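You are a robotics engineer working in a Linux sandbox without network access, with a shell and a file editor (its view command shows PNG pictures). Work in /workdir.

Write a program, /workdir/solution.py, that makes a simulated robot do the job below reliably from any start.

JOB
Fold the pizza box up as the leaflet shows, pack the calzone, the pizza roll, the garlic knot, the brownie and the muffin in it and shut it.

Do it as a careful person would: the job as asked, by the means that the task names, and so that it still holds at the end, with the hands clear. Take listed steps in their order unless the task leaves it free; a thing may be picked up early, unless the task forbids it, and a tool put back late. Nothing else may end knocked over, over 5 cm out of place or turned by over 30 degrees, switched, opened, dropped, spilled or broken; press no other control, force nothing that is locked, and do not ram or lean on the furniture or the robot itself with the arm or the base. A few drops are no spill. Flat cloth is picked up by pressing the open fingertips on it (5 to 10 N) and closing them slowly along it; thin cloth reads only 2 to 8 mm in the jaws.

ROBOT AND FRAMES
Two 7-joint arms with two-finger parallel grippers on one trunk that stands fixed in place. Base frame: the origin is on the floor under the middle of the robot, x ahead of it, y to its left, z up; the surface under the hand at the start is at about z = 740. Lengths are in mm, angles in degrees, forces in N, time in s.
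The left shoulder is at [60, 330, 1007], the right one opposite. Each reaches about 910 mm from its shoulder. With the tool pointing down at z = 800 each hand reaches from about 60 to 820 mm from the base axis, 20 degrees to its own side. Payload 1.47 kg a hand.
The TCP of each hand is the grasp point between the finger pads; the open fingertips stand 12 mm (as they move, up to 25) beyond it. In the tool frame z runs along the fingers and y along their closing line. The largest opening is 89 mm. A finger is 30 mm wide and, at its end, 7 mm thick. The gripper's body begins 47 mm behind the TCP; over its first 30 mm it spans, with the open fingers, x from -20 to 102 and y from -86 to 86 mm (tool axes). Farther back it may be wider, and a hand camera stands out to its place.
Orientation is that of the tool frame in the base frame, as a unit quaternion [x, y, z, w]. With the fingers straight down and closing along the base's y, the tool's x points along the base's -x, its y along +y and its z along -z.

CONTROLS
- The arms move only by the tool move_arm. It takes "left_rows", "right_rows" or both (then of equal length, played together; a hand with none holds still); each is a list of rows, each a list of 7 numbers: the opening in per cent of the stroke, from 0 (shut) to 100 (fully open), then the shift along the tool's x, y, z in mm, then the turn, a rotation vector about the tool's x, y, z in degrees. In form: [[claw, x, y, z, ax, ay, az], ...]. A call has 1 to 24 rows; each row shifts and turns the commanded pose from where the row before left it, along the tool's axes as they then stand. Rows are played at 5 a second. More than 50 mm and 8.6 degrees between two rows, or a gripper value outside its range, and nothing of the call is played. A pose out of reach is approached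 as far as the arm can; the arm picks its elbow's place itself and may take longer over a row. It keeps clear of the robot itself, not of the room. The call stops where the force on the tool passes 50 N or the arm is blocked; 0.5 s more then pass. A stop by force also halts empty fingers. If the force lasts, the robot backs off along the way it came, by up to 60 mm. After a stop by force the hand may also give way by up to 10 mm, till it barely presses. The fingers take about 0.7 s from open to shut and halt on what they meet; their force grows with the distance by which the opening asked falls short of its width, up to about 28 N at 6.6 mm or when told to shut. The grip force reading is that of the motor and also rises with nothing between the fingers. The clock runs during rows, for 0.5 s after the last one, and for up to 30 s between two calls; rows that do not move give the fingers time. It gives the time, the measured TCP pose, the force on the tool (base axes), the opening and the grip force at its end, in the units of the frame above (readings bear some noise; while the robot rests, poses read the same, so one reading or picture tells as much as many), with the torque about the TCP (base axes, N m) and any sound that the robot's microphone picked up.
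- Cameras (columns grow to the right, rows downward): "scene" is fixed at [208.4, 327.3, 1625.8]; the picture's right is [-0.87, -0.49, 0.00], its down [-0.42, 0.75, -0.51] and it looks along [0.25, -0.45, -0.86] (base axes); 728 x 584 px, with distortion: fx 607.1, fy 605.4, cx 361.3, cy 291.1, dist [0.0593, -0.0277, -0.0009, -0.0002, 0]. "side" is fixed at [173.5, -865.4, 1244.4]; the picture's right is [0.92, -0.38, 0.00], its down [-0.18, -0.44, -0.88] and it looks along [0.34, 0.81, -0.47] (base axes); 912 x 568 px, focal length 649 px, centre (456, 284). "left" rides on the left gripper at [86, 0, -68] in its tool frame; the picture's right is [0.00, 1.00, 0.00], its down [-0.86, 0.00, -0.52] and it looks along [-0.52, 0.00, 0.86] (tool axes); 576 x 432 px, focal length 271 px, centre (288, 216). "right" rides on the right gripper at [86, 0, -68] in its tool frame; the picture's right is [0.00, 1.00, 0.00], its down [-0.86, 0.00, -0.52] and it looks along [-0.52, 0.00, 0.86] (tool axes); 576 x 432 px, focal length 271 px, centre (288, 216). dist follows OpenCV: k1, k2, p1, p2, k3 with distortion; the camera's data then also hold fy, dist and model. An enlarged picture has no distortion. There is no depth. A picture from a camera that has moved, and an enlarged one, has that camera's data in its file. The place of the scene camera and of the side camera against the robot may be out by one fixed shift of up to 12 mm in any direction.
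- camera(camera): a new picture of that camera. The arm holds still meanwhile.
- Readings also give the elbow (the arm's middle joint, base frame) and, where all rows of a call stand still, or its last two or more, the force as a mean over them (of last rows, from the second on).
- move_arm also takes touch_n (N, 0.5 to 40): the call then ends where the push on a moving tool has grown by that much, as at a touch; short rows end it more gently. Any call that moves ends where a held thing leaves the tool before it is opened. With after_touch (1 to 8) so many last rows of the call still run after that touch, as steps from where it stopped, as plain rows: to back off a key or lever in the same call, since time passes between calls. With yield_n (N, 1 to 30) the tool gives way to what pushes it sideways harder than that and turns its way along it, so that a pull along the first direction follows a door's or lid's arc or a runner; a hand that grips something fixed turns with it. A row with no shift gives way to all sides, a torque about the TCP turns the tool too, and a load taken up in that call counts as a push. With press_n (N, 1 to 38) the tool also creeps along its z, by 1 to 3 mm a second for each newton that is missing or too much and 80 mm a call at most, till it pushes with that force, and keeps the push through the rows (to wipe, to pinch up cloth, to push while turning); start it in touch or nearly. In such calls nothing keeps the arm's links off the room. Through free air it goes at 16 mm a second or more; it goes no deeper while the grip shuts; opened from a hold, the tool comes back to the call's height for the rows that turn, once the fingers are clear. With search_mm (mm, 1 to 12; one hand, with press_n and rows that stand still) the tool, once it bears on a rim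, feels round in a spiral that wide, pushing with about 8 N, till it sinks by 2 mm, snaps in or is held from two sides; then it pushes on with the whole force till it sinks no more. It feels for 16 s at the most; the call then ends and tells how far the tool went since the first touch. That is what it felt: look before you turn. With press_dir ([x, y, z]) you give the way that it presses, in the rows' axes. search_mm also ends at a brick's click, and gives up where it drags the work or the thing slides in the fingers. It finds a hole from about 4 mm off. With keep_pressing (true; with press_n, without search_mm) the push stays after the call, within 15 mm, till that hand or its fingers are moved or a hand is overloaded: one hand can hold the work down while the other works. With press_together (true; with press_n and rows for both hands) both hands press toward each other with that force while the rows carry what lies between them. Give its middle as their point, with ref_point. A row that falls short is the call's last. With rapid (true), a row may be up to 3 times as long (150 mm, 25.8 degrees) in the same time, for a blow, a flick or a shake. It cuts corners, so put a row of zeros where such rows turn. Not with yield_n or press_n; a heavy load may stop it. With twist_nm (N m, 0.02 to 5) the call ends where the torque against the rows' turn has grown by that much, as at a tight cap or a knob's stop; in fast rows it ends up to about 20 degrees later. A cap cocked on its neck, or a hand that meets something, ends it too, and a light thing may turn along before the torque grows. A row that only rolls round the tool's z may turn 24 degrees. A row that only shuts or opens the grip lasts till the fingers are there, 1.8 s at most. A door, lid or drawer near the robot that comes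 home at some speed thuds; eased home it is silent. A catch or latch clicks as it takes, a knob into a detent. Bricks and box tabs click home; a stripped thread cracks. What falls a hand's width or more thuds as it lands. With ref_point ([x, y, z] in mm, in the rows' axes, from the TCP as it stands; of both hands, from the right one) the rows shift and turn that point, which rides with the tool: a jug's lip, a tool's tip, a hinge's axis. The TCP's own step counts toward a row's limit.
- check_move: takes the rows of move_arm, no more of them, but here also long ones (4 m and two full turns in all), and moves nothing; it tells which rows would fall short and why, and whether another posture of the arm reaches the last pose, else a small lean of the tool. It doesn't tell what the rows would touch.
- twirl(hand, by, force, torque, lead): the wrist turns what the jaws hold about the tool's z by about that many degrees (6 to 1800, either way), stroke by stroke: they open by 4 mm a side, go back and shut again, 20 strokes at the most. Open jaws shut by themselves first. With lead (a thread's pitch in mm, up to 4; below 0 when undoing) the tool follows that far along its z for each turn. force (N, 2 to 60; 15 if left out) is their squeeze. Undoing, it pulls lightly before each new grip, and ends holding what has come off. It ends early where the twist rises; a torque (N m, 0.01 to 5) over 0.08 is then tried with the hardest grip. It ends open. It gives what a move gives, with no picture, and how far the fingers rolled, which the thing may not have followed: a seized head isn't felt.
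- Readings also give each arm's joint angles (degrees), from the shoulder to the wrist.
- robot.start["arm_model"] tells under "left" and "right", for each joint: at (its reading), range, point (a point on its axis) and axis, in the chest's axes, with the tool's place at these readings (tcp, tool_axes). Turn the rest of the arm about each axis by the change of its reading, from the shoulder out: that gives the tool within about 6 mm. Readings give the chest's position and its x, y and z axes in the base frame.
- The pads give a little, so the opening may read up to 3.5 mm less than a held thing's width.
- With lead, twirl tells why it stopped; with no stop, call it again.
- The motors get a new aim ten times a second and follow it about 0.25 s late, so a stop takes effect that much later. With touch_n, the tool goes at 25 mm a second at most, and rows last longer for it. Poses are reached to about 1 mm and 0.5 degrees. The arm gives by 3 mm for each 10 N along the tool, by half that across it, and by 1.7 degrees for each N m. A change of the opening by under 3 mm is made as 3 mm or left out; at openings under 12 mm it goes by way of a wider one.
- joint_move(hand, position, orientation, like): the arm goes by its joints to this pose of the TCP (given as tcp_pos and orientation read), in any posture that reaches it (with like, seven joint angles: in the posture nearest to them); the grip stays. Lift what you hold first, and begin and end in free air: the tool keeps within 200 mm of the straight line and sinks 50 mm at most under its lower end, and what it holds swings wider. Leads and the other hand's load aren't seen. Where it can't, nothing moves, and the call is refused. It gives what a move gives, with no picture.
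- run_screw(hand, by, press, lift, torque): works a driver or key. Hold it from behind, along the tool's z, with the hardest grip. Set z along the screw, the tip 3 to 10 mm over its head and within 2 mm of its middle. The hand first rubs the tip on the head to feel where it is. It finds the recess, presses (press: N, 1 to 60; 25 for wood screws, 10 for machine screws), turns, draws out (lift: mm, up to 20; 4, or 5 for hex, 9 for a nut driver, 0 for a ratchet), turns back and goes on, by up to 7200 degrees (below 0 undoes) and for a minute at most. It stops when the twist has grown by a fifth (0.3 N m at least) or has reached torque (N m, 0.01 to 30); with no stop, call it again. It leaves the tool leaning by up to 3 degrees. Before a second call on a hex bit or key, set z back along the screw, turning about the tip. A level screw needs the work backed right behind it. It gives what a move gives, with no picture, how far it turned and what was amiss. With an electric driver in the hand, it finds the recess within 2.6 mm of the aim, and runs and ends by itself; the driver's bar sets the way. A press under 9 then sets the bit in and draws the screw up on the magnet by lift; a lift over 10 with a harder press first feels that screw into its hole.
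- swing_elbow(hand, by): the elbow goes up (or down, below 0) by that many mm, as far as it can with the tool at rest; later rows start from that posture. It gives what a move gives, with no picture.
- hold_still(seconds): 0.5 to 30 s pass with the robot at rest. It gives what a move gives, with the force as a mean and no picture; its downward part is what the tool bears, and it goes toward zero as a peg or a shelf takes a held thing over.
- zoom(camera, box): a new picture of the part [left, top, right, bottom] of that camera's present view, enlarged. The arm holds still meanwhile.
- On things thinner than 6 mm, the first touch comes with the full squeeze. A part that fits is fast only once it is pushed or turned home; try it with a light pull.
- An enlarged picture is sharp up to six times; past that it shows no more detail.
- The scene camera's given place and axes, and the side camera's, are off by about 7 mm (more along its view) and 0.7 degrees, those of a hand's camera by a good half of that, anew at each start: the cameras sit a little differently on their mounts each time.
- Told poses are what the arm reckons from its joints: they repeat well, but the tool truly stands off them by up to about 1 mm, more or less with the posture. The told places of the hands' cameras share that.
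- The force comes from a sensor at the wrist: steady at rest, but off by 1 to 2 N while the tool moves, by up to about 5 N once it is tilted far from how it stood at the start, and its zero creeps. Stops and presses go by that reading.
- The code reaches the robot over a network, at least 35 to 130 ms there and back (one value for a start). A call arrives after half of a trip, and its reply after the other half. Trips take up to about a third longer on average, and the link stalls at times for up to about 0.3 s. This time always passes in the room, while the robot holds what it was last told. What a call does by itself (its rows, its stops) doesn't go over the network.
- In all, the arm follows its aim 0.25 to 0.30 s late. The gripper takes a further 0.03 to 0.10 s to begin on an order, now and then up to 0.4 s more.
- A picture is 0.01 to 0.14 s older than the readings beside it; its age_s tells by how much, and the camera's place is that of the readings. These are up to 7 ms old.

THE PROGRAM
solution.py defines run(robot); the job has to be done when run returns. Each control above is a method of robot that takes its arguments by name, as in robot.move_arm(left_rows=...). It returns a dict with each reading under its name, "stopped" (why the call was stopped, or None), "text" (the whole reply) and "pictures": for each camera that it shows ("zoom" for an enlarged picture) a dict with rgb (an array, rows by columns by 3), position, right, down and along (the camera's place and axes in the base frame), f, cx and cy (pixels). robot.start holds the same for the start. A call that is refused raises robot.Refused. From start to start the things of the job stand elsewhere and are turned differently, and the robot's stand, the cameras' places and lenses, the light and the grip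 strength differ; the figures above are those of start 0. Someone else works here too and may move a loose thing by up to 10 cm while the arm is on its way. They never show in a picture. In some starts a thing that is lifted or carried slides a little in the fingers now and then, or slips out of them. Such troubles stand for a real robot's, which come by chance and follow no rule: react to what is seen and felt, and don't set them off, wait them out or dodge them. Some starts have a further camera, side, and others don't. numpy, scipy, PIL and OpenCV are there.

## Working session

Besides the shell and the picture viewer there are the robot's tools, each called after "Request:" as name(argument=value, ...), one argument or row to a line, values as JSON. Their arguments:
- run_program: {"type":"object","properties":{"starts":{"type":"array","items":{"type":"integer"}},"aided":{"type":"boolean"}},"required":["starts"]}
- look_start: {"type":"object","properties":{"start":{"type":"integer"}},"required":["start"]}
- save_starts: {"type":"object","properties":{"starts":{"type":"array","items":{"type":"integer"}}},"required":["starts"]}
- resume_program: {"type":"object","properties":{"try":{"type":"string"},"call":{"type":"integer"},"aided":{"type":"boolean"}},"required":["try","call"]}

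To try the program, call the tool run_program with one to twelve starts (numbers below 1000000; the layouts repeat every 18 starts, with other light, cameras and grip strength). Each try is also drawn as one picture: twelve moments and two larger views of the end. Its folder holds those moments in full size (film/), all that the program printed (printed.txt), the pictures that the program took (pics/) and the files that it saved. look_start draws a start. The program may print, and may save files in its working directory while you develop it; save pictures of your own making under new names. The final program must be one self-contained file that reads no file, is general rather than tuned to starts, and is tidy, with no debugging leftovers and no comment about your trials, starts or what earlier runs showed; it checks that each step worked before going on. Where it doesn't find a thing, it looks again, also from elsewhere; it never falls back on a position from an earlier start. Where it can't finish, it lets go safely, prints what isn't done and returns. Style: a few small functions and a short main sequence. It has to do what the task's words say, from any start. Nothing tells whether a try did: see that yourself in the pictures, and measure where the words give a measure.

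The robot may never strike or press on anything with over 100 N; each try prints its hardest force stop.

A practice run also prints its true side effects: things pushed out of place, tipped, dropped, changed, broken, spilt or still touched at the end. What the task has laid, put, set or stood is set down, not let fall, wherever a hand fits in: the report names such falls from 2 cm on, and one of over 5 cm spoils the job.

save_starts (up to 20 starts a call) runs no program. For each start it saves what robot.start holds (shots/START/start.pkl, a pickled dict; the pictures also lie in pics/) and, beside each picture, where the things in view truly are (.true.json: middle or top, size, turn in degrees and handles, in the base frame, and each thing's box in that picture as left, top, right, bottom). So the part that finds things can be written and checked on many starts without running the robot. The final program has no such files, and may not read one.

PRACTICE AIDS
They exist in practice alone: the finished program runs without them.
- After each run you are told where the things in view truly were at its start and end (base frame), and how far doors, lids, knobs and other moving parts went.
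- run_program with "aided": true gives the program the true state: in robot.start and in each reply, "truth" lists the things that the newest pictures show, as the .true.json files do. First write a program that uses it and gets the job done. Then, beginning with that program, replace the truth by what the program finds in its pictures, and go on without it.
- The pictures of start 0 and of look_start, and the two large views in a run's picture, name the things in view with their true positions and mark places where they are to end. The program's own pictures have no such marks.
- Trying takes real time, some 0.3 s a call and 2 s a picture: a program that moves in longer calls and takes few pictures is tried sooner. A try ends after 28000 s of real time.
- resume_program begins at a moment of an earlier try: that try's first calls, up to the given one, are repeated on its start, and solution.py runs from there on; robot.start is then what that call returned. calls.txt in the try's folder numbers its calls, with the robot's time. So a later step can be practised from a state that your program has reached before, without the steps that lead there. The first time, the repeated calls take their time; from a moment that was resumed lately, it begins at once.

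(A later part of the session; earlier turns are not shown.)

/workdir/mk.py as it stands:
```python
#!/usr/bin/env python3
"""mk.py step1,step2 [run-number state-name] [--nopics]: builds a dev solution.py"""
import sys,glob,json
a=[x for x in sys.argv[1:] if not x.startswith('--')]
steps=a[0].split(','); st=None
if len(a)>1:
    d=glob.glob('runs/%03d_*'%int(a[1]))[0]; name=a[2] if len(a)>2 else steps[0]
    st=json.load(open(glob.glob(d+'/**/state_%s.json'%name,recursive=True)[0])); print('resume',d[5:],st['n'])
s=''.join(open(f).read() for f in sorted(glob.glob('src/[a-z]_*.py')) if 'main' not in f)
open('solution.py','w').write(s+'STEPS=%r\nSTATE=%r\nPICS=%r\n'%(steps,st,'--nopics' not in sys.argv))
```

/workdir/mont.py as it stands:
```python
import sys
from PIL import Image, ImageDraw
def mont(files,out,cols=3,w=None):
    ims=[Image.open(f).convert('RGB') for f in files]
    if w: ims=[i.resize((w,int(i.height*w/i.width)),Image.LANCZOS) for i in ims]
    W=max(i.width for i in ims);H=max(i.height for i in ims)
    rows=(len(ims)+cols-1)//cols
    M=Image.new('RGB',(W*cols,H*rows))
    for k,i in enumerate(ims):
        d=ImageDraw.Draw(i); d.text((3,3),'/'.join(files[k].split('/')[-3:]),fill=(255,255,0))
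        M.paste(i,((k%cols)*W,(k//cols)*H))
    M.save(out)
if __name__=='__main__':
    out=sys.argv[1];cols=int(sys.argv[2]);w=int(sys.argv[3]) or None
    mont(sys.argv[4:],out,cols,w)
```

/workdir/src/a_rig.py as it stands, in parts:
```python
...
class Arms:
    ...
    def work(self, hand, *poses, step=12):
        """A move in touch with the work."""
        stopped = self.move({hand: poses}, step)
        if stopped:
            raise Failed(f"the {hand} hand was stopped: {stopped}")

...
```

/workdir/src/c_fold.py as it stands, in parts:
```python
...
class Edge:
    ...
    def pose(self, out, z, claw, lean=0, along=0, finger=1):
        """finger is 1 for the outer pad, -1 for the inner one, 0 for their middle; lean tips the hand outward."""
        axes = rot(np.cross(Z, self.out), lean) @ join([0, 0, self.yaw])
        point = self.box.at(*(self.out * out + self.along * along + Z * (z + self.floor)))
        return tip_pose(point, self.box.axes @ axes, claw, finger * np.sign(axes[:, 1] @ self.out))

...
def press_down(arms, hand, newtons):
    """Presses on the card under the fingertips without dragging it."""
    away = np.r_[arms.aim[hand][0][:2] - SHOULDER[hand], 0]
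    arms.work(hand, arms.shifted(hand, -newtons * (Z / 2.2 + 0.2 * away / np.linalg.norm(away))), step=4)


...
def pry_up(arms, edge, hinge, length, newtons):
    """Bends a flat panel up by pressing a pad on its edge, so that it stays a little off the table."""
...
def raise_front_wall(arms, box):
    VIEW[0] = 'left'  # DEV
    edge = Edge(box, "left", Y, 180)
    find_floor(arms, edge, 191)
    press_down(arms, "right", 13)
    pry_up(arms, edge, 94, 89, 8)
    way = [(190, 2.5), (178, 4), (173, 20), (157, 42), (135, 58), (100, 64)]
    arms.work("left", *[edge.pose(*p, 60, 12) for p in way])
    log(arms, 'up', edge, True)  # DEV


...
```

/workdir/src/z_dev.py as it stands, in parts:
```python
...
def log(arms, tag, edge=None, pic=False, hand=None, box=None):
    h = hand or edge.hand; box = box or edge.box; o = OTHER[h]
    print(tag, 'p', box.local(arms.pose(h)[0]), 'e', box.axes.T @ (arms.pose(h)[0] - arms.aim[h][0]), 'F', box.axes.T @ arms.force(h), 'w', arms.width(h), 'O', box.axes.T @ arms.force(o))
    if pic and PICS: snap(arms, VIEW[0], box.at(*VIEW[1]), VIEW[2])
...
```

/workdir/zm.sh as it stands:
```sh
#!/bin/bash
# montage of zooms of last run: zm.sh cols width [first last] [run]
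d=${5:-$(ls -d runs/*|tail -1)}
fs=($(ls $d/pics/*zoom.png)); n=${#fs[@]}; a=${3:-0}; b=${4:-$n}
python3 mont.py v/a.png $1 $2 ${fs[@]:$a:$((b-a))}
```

Request:
resume_program(
  try="022_start16",
  call=85,
  aided=true,
)

```text
start 16: the program ran to its end; ended at 156 s after 28 calls; force stops 0; side effects: pizza box is still touched; picture: runs/025_start16/film.png
truly, at the start (base frame, mm): pizza box middle [397.0, -127.0, 741.0], turned 165.0 degrees; calzone middle [320.0, 193.0, 764.0], turned -93.0 degrees; pizza box inside top [397.0, -129.0, 743.0], turned 165.0 degrees; pizza roll middle [422.0, 191.0, 763.0], turned -93.0 degrees; garlic knot middle [524.0, 186.0, 763.0], turned -93.0 degrees; brownie middle [368.0, 122.0, 763.0], turned -93.0 degrees; muffin middle [470.0, 117.0, 766.0], turned -93.0 degrees; dishtowel middle [677.0, 156.0, 768.0], its own corners [[634.0, 176.0, 741.0], [664.0, 237.0, 766.0], [632.0, 220.0, 768.0], [717.0, 38.0, 754.0]], 16% lying open; pizza box right side middle [291.0, -98.0, 741.0], turned to 0.0 degrees (shut 90.0, open 0.0); pizza box back wall middle [367.0, -239.0, 741.0], turned to -0.0 degrees (shut 90.0, open 0.0); bread board middle [420.0, 155.0, 746.0], turned -93.0 degrees; pizza box right back ear middle [260.0, -209.0, 741.0], turned to 0.0 degrees (shut 90.0, open 0.0); pizza box left side middle [504.0, -157.0, 741.0], turned to 0.0 degrees (shut 90.0, open 0.0); pizza box front wall middle [428.0, -16.0, 741.0], turned to -0.0 degrees (shut 90.0, open 0.0); pizza box right front ear middle [322.0, 16.0, 741.0], turned to -0.0 degrees (shut 90.0, open 0.0); pizza box wall top middle [435.0, 8.0, 741.0], turned to 0.0 degrees (shut 90.0, open 0.0)
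truly, at the end (base frame, mm): pizza box middle [430.0, -158.0, 741.0], turned 175.0 degrees; calzone middle [320.0, 193.0, 764.0], turned -93.0 degrees; pizza box inside top [429.0, -160.0, 743.0], turned 175.0 degrees; pizza roll middle [422.0, 191.0, 763.0], turned -93.0 degrees; garlic knot middle [524.0, 186.0, 763.0], turned -93.0 degrees; brownie middle [368.0, 122.0, 763.0], turned -93.0 degrees; muffin middle [470.0, 117.0, 766.0], turned -93.0 degrees; pizza box back wall middle [420.0, -273.0, 741.0], turned to 0.2 degrees (shut 90.0, open 0.0); pizza box right back ear middle [353.0, -246.0, 766.0], turned to 81.7 degrees (shut 90.0, open 0.0); pizza box left back ear middle [491.0, -258.0, 767.0], turned to 80.8 degrees (shut 90.0, open 0.0); pizza box right front ear middle [372.0, -60.0, 767.0], turned to 86.1 degrees (shut 90.0, open 0.0); pizza box left front ear middle [504.0, -69.0, 768.0], turned to 81.3 degrees (shut 90.0, open 0.0); pizza box front wall middle [439.0, -43.0, 742.0], turned to 0.7 degrees (shut 90.0, open 0.0); pizza box right side middle [337.0, -150.0, 763.0], turned to 80.6 degrees (shut 90.0, open 0.0); pizza box left side middle [523.0, -166.0, 763.0], turned to 78.2 degrees (shut 90.0, open 0.0); pizza box wall top middle [441.0, -18.0, 742.0], turned to -0.6 degrees (shut 90.0, open 0.0)
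truly, parts that move: pizza box right side turns from 90 (shut) to 0 (open) degrees: 0 at the start, 0 to 80.7 on the way, 80.6 at the end; pizza box back wall turns from 90 (shut) to 0 (open) degrees: -0 at the start, -0 to 0.2 on the way, 0.2 at the end; pizza box right back ear turns from 90 (shut) to 0 (open) degrees: 0 at the start, 0 to 81.8 on the way, 81.7 at the end; pizza box left side turns from 90 (shut) to 0 (open) degrees: 0 at the start, 0 to 78.2 on the way, 78.2 at the end; pizza box front wall turns from 90 (shut) to 0 (open) degrees: -0 at the start, -0 to 12.8 on the way, 0.7 at the end; pizza box right front ear turns from 90 (shut) to 0 (open) degrees: -0 at the start, -0 to 86.1 on the way, 86.1 at the end; pizza box wall top turns from 90 (shut) to 0 (open) degrees: 0 at the start, -0.6 to 10.7 on the way, -0.6 at the end; pizza box left back ear turns from 90 (shut) to 0 (open) degrees: 80.9 at the start, 80.8 to 80.9 on the way, 80.8 at the end
== raise_front_wall call 85 t 126.5
arc0 r84.3 p [  0.5 159.2  25. ] e [0.5 5.5 0.1] F [-0.3  8.9  5.1] w 54.0 O [-0.9  0.4 15.7]
arc8 r84.8 p [  0.5 158.2  36.4] e [ 0.5  4.8 -1.3] F [0.6 7.2 0.7] w 53.6 O [-2.  -1.3 17.2]
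arc16 r84.2 p [  0.3 155.2  48.3] e [ 0.3  4.9 -1.8] F [1.1 6.5 0.9] w 53.6 O [-1.8 -1.7 17.2]
     ([429.0, -158.0, 741.0], 175.0, 0) iw=6 wt=7 fw=8 rbe=82 lbe=81 lfe=81 rfe=86 rs=81
arc24 r82.9 p [  0.2 150.3  59.8] e [ 0.2  5.2 -1.3] F [0.8 6.7 1.4] w 53.6 O [-1.8 -2.  17.3]
arc32 r81.5 p [ -0.6 139.3  70.3] e [-0.6  0.7 -0.3] F [0.1 0.3 0.4] w 52.4 O [-2.2 -2.  17.7]
     ([429.0, -158.0, 741.0], 175.0, 0) rbe=82 lbe=81 rfe=86 lfe=81 rs=81
arc p [ -0.6 139.3  70.3] e [-0.6  0.7 -0.3] F [0.1 0.3 0.4] w 52.4 O [-2.2 -2.  17.7]
     ([429.0, -158.0, 741.0], 175.0, 0) rbe=82 lbe=81 rfe=86 lfe=81 rs=81
pried p [ -0.6 167.   61.6] e [-0.6  1.3 -0.7] F [0.3 0.1 0.8] w 52.1 O [-2.  -2.  17.3]
     ([429.0, -158.0, 741.0], 175.0, 0) rbe=82 lbe=81 rs=81 lfe=81 rfe=86
up p [-0.2 79.6 92.2] e [-0.2  1.1 -0. ] F [0.1 0.2 0.8] w 52.4 O [-1.9 -1.7 17. ]
     ([429.0, -158.0, 741.0], 175.0, 0) rbe=82 lbe=81 rfe=86 lfe=81 rs=81 ls=78
== roll_front call 102 t 150.5
roll p [-0.4 89.7 93.8] e [-0.4  0.6 -0. ] F [-0.   0.1  0.8] w 12.3 O [-2.  -1.7 17. ]
     ([430.0, -158.0, 741.0], 175.0, 0) rbe=82 lbe=81 rfe=86 lfe=81 rs=81 ls=78
roll p [-0.4 80.1 94.1] e [-0.4  0.9  0.3] F [ 0.4 -0.2  0.7] w 12.3 O [-1.7 -1.7 16.7]
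     ([430.0, -158.0, 741.0], 175.0, 0) rbe=82 lbe=81 rfe=86 lfe=81 rs=81 ls=78
roll p [-0.1 70.4 89.6] e [-0.1  1.2 -0.2] F [0.2 0.  0.7] w 12.3 O [-1.9 -1.4 17.2]
     ([430.0, -158.0, 741.0], 175.0, 0) rbe=82 lbe=81 rfe=86 lfe=81 rs=81 ls=78
roll p [-0.  62.  82.1] e [-0.   0.9  0.3] F [-0.1  0.7  0.6] w 12.3 O [-2.1 -1.8 17.1]
     ([430.0, -158.0, 741.0], 175.0, 0) rbe=82 lbe=81 rfe=86 lfe=81 rs=81 ls=78
roll p [-0.1 57.9 72.3] e [-0.1  0.8  0.5] F [-0.2  0.2  1.1] w 12.3 O [-1.8 -1.8 17. ]
     ([430.0, -158.0, 741.0], 175.0, 0) rbe=82 lbe=81 rfe=86 lfe=81 rs=81 ls=78
== end call 113 t 155.5
```

```bash
cd /workdir && ./zm.sh 3 500 3 12
```

```text
(no output)
```

View /workdir/v/a.png

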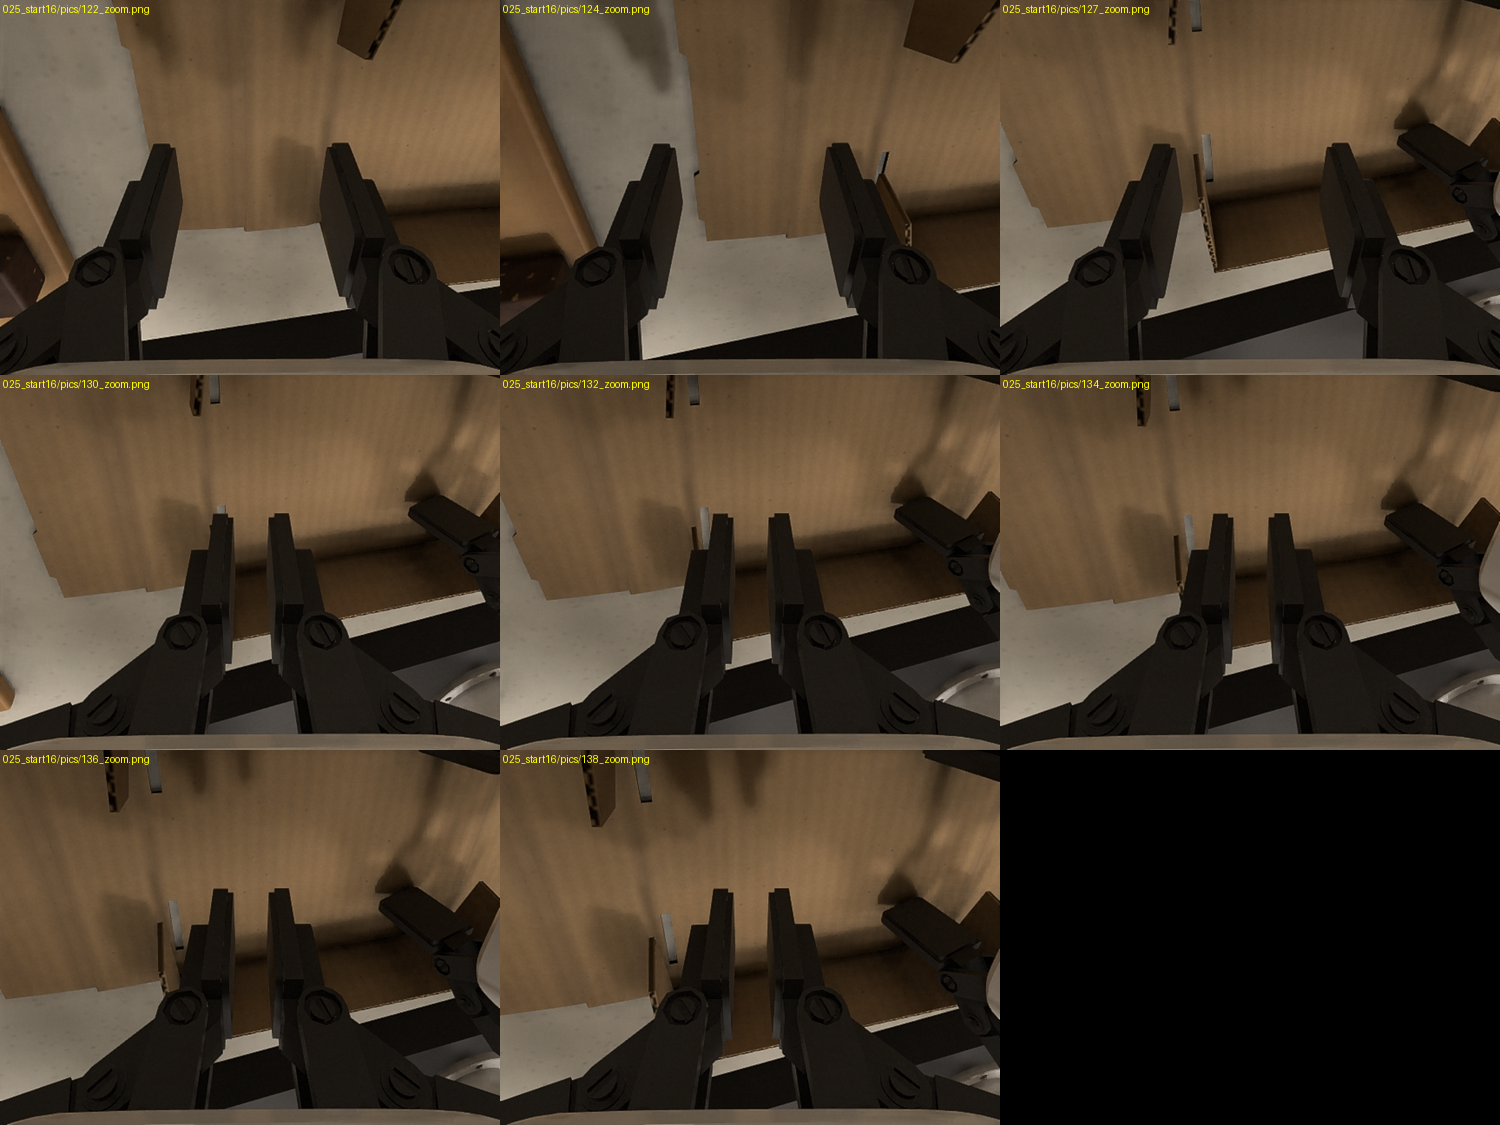

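```bash
cd /workdir && python3 - <<'EOF'
s=open('src/c_fold.py').read()
s=s.replace('pry_up(arms, edge, 94, 89, 8)','pry_up(arms, edge, 94, 89, 14)').replace('press_down(arms, "right", 13)','press_down(arms, "right", 17)')
s=s.replace("""    way = [(190, 2.5), (178, 4), (173, 20), (157, 42), (135, 58), (100, 64)]
    arms.work("left", *[edge.pose(*p, 60, 12) for p in way])
""","""    arms.work("left", edge.pose(190, 0.5, 100, 6), edge.pose(178, 1, 100, 6))
    log(arms, 'under', edge, True)  # DEV
    way = [(176, 8, 95, 8), (171, 20, 85, 12), (157, 42, 70, 12), (135, 58, 60, 12), (100, 64, 50, 12)]
    arms.work("left", *[edge.pose(*p) for p in way], step=5)
""")
open('src/c_fold.py','w').write(s)
EOF
./mk.py raise_front_wall,roll_front 22
```

```text
resume 022_start16 85
```

Request:
resume_program(
  try="022_start16",
  call=85,
  aided=true,
)

```text
start 16: the program ran to its end; ended at 161 s after 30 calls; force stops 0; side effects: pizza box is still touched; pizza box inner is still touched; picture: runs/026_start16/film.png
truly, at the start (base frame, mm): pizza box middle [397.0, -127.0, 741.0], turned 165.0 degrees; calzone middle [320.0, 193.0, 764.0], turned -93.0 degrees; pizza box inside top [397.0, -129.0, 743.0], turned 165.0 degrees; pizza roll middle [422.0, 191.0, 763.0], turned -93.0 degrees; garlic knot middle [524.0, 186.0, 763.0], turned -93.0 degrees; brownie middle [368.0, 122.0, 763.0], turned -93.0 degrees; muffin middle [470.0, 117.0, 766.0], turned -93.0 degrees; dishtowel middle [677.0, 156.0, 768.0], its own corners [[634.0, 176.0, 741.0], [664.0, 237.0, 766.0], [632.0, 220.0, 768.0], [717.0, 38.0, 754.0]], 16% lying open; pizza box right side middle [291.0, -98.0, 741.0], turned to 0.0 degrees (shut 90.0, open 0.0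); pizza box back wall middle [367.0, -239.0, 741.0], turned to -0.0 degrees (shut 90.0, open 0.0); bread board middle [420.0, 155.0, 746.0], turned -93.0 degrees; pizza box right back ear middle [260.0, -209.0, 741.0], turned to 0.0 degrees (shut 90.0, open 0.0); pizza box left side middle [504.0, -157.0, 741.0], turned to 0.0 degrees (shut 90.0, open 0.0); pizza box front wall middle [428.0, -16.0, 741.0], turned to -0.0 degrees (shut 90.0, open 0.0); pizza box right front ear middle [322.0, 16.0, 741.0], turned to -0.0 degrees (shut 90.0, open 0.0); pizza box wall top middle [435.0, 8.0, 741.0], turned to 0.0 degrees (shut 90.0, open 0.0)
truly, at the end (base frame, mm): pizza box middle [430.0, -159.0, 741.0], turned 175.0 degrees; calzone middle [320.0, 193.0, 764.0], turned -93.0 degrees; pizza box inside top [430.0, -161.0, 743.0], turned 175.0 degrees; pizza roll middle [422.0, 191.0, 763.0], turned -93.0 degrees; garlic knot middle [524.0, 186.0, 763.0], turned -93.0 degrees; brownie middle [368.0, 122.0, 763.0], turned -93.0 degrees; muffin middle [470.0, 117.0, 766.0], turned -93.0 degrees; pizza box inner wall middle [435.0, -99.0, 801.0], turned to -3.6 degrees (shut 90.0, open 0.0); pizza box wall top middle [437.0, -81.0, 785.0], turned to 32.2 degrees (shut 90.0, open 0.0); pizza box back wall middle [420.0, -275.0, 741.0], turned to 0.2 degrees (shut 90.0, open 0.0); pizza box front wall middle [437.0, -72.0, 762.0], turned to 107.7 degrees (shut 90.0, open 0.0); pizza box right back ear middle [347.0, -247.0, 771.0], turned to 81.7 degrees (shut 90.0, open 0.0); pizza box left back ear middle [497.0, -260.0, 771.0], turned to 80.8 degrees (shut 90.0, open 0.0); pizza box left front ear middle [522.0, -101.0, 766.0], turned to 153.4 degrees (shut 90.0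, open 0.0); pizza box right front ear middle [349.0, -86.0, 766.0], turned to 153.8 degrees (shut 90.0, open 0.0); pizza box right side middle [333.0, -151.0, 761.0], turned to 66.6 degrees (shut 90.0, open 0.0)
truly, parts that move: pizza box right side turns from 90 (shut) to 0 (open) degrees: 0 at the start, 0 to 80.7 on the way, 66.6 at the end; pizza box back wall turns from 90 (shut) to 0 (open) degrees: -0 at the start, -0 to 0.2 on the way, 0.2 at the end; pizza box right back ear turns from 90 (shut) to 0 (open) degrees: 0 at the start, 0 to 81.8 on the way, 81.7 at the end; pizza box left side turns from 90 (shut) to 0 (open) degrees: 0 at the start, 0 to 78.2 on the way, 78.2 at the end; pizza box front wall turns from 90 (shut) to 0 (open) degrees: -0 at the start, -0 to 107.7 on the way, 107.7 at the end; pizza box right front ear turns from 90 (shut) to 0 (open) degrees: -0 at the start, -0 to 153.8 on the way, 153.8 at the end; pizza box wall top turns from 90 (shut) to 0 (open) degrees: 0 at the start, 0 to 32.2 on the way, 32.2 at the end; pizza box left back ear turns from 90 (shut) to 0 (open) degrees: 80.9 at the start, 80.8 to 80.9 on the way, 80.8 at the end
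== raise_front_wall call 85 t 126.5
arc0 r80.8 p [  0.4 158.3  24.6] e [ 0.4  8.2 -0.4] F [-1.2 12.8  5.5] w 54.7 O [-1.8 -1.  21.5]
arc8 r80.1 p [  0.6 156.5  34.5] e [ 0.6  7.8 -2.6] F [ 1.1 10.2  1.1] w 54.0 O [-2.1 -2.8 22.4]
arc16 r77.7 p [  0.6 152.7  45.9] e [ 0.6  8.6 -2.5] F [ 1.2 11.7  2.9] w 54.3 O [-2.  -3.8 22.6]
     ([430.0, -159.0, 741.0], 175.0, 0) iw=9 wt=10 fw=4 rbe=82 lbe=81 lfe=81 rfe=86 rs=81
arc24 r76.2 p [  1.  146.9  56.8] e [ 1.   8.  -1.7] F [-0.  11.9  4.1] w 54.3 O [-1.7 -4.2 22.5]
arc32 r74.7 p [  0.7 134.3  67.8] e [0.7 1.5 0.7] F [-0.1 -0.   0.7] w 52.4 O [-1.9 -4.  22.5]
     ([430.0, -159.0, 741.0], 175.0, 0) wt=10 rbe=82 lbe=81 lfe=81 rfe=86 rs=81
arc p [  0.7 134.3  67.8] e [0.7 1.5 0.7] F [-0.1 -0.   0.7] w 52.4 O [-1.9 -4.  22.5]
     ([430.0, -159.0, 741.0], 175.0, 0) wt=10 rbe=82 lbe=81 lfe=81 rfe=86 rs=81
pried p [  0.1 166.4  62.1] e [ 0.1  0.7 -0.3] F [0.2 0.  0.8] w 52.4 O [-1.9 -4.2 22.7]
     ([430.0, -159.0, 741.0], 175.0, 0) wt=10 rbe=82 lbe=81 rs=81 ls=78 lfe=81
under p [  0.5 138.2  18.9] e [ 0.5  3.  -0.2] F [-0.4  4.1  1.4] w 88.7 O [-2.2 -4.1 22.8]
     ([430.0, -159.0, 741.0], 175.0, 0) wt=10 rfe=86 lfe=81 rbe=82 lbe=81 rs=81
up p [ 1.5 85.9 94.2] e [1.5 2.7 1.2] F [0.  3.  3.2] w 46.0 O [-1.9 -3.9 22.2]
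     ([430.0, -159.0, 741.0], 175.0, 0) iw=7 wt=30 fw=67 rbe=82 lbe=81 lfe=83 rfe=86 rs=81
== roll_front call 104 t 154.8
roll p [ 0.  91.3 94.4] e [0.  2.1 0.6] F [-0.7  2.3  3.2] w 13.7 O [-1.8 -3.8 22.2]
     ([430.0, -159.0, 741.0], 175.0, 0) iw=4 wt=24 fw=82 rbe=82 lbe=81 lfe=87 rfe=88 rs=80
roll p [ 0.1 82.4 94.4] e [0.1 3.3 0.6] F [-0.4  3.5  3.4] w 14.1 O [-2.1 -3.9 22.3]
     ([430.0, -159.0, 741.0], 175.0, 0) wt=19 fw=91 rbe=82 lbe=81 lfe=94 rfe=96 rs=80
roll p [ 0.3 72.8 92.5] e [0.3 3.7 2.7] F [-2.9  6.6  7.2] w 16.3 O [-1.6 -3.9 21.9]
     ([430.0, -159.0, 741.0], 175.0, 0) wt=24 fw=97 rbe=82 lbe=81 lfe=126 rfe=140 rs=79
roll p [ 0.5 63.4 89.4] e [0.5 2.2 7.6] F [-6.4  6.9 15.3] w 18.1 O [-1.2 -3.8 21.5]
     ([430.0, -159.0, 741.0], 175.0, 0) iw=-3 wt=25 fw=105 rbe=82 lbe=81 lfe=150 rfe=152 rs=69
roll p [ 0.4 57.7 86.5] e [ 0.4  0.5 14.7] F [-9.7  7.3 25.1] w 19.6 O [-1.2 -3.8 21.7]
     ([430.0, -159.0, 741.0], 175.0, 0) iw=-4 wt=32 fw=108 rbe=82 lbe=81 lfe=153 rfe=154 rs=67
== end call 115 t 160.5
```

```bash
cd /workdir && ./zm.sh 3 450 4 13
```

```text
(no output)
```

View /workdir/v/a.png

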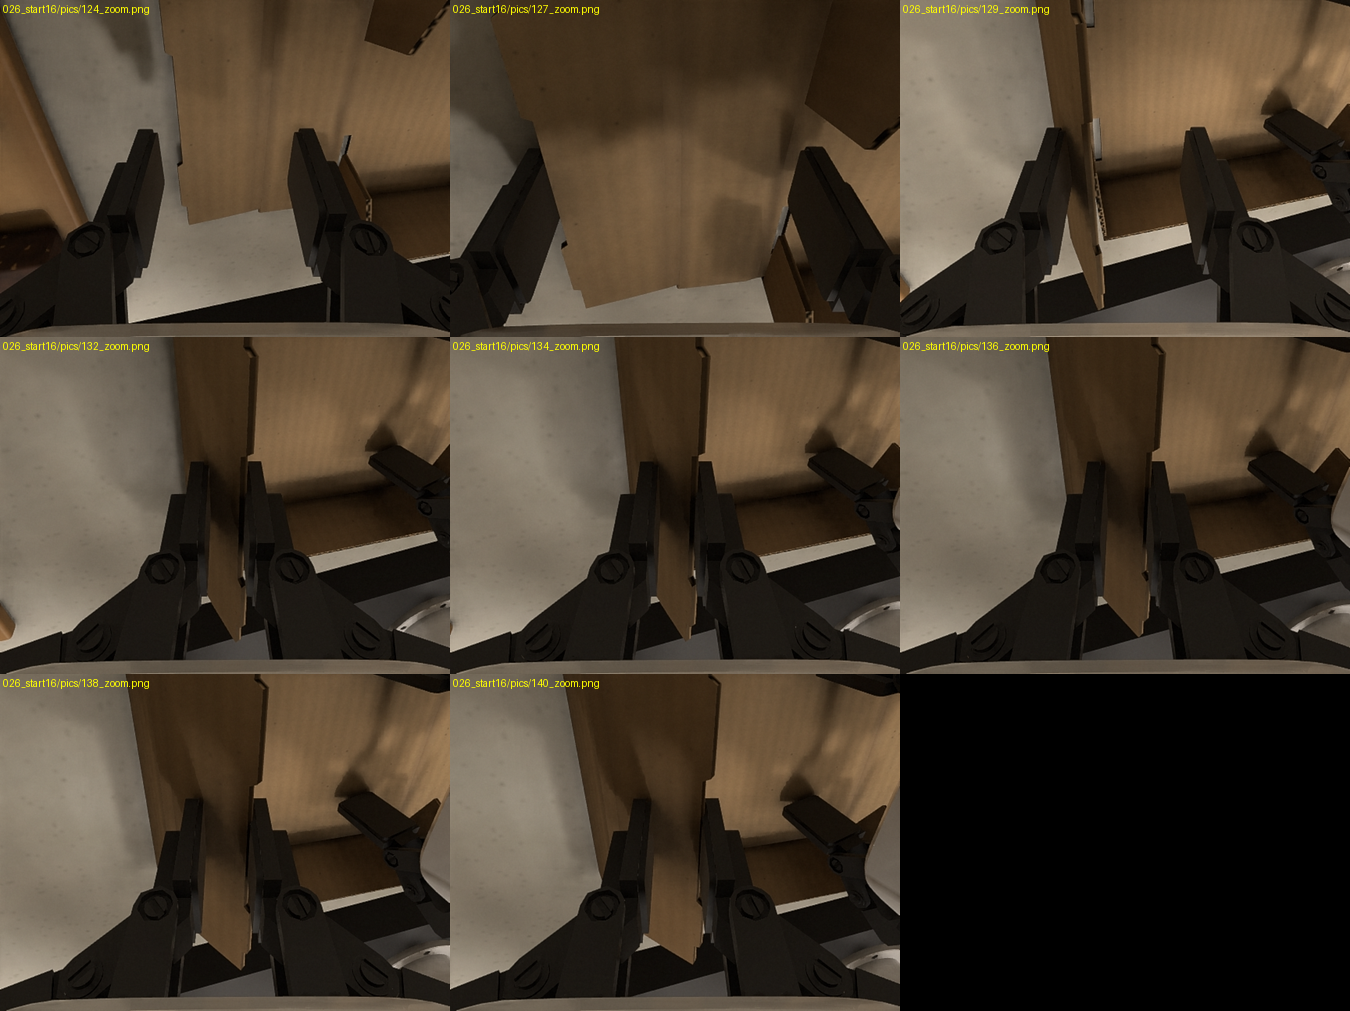

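```bash
cd /workdir; ls; wc -l src/*.py
```

```text
k1.py
kin.py
mk.py
mont.py
old
pics
runs
shots
solution.py
src
start0
tools.py
v
zm.sh
  152 src/a_rig.py
  214 src/c_fold.py
   58 src/z_dev.py
  424 total
```

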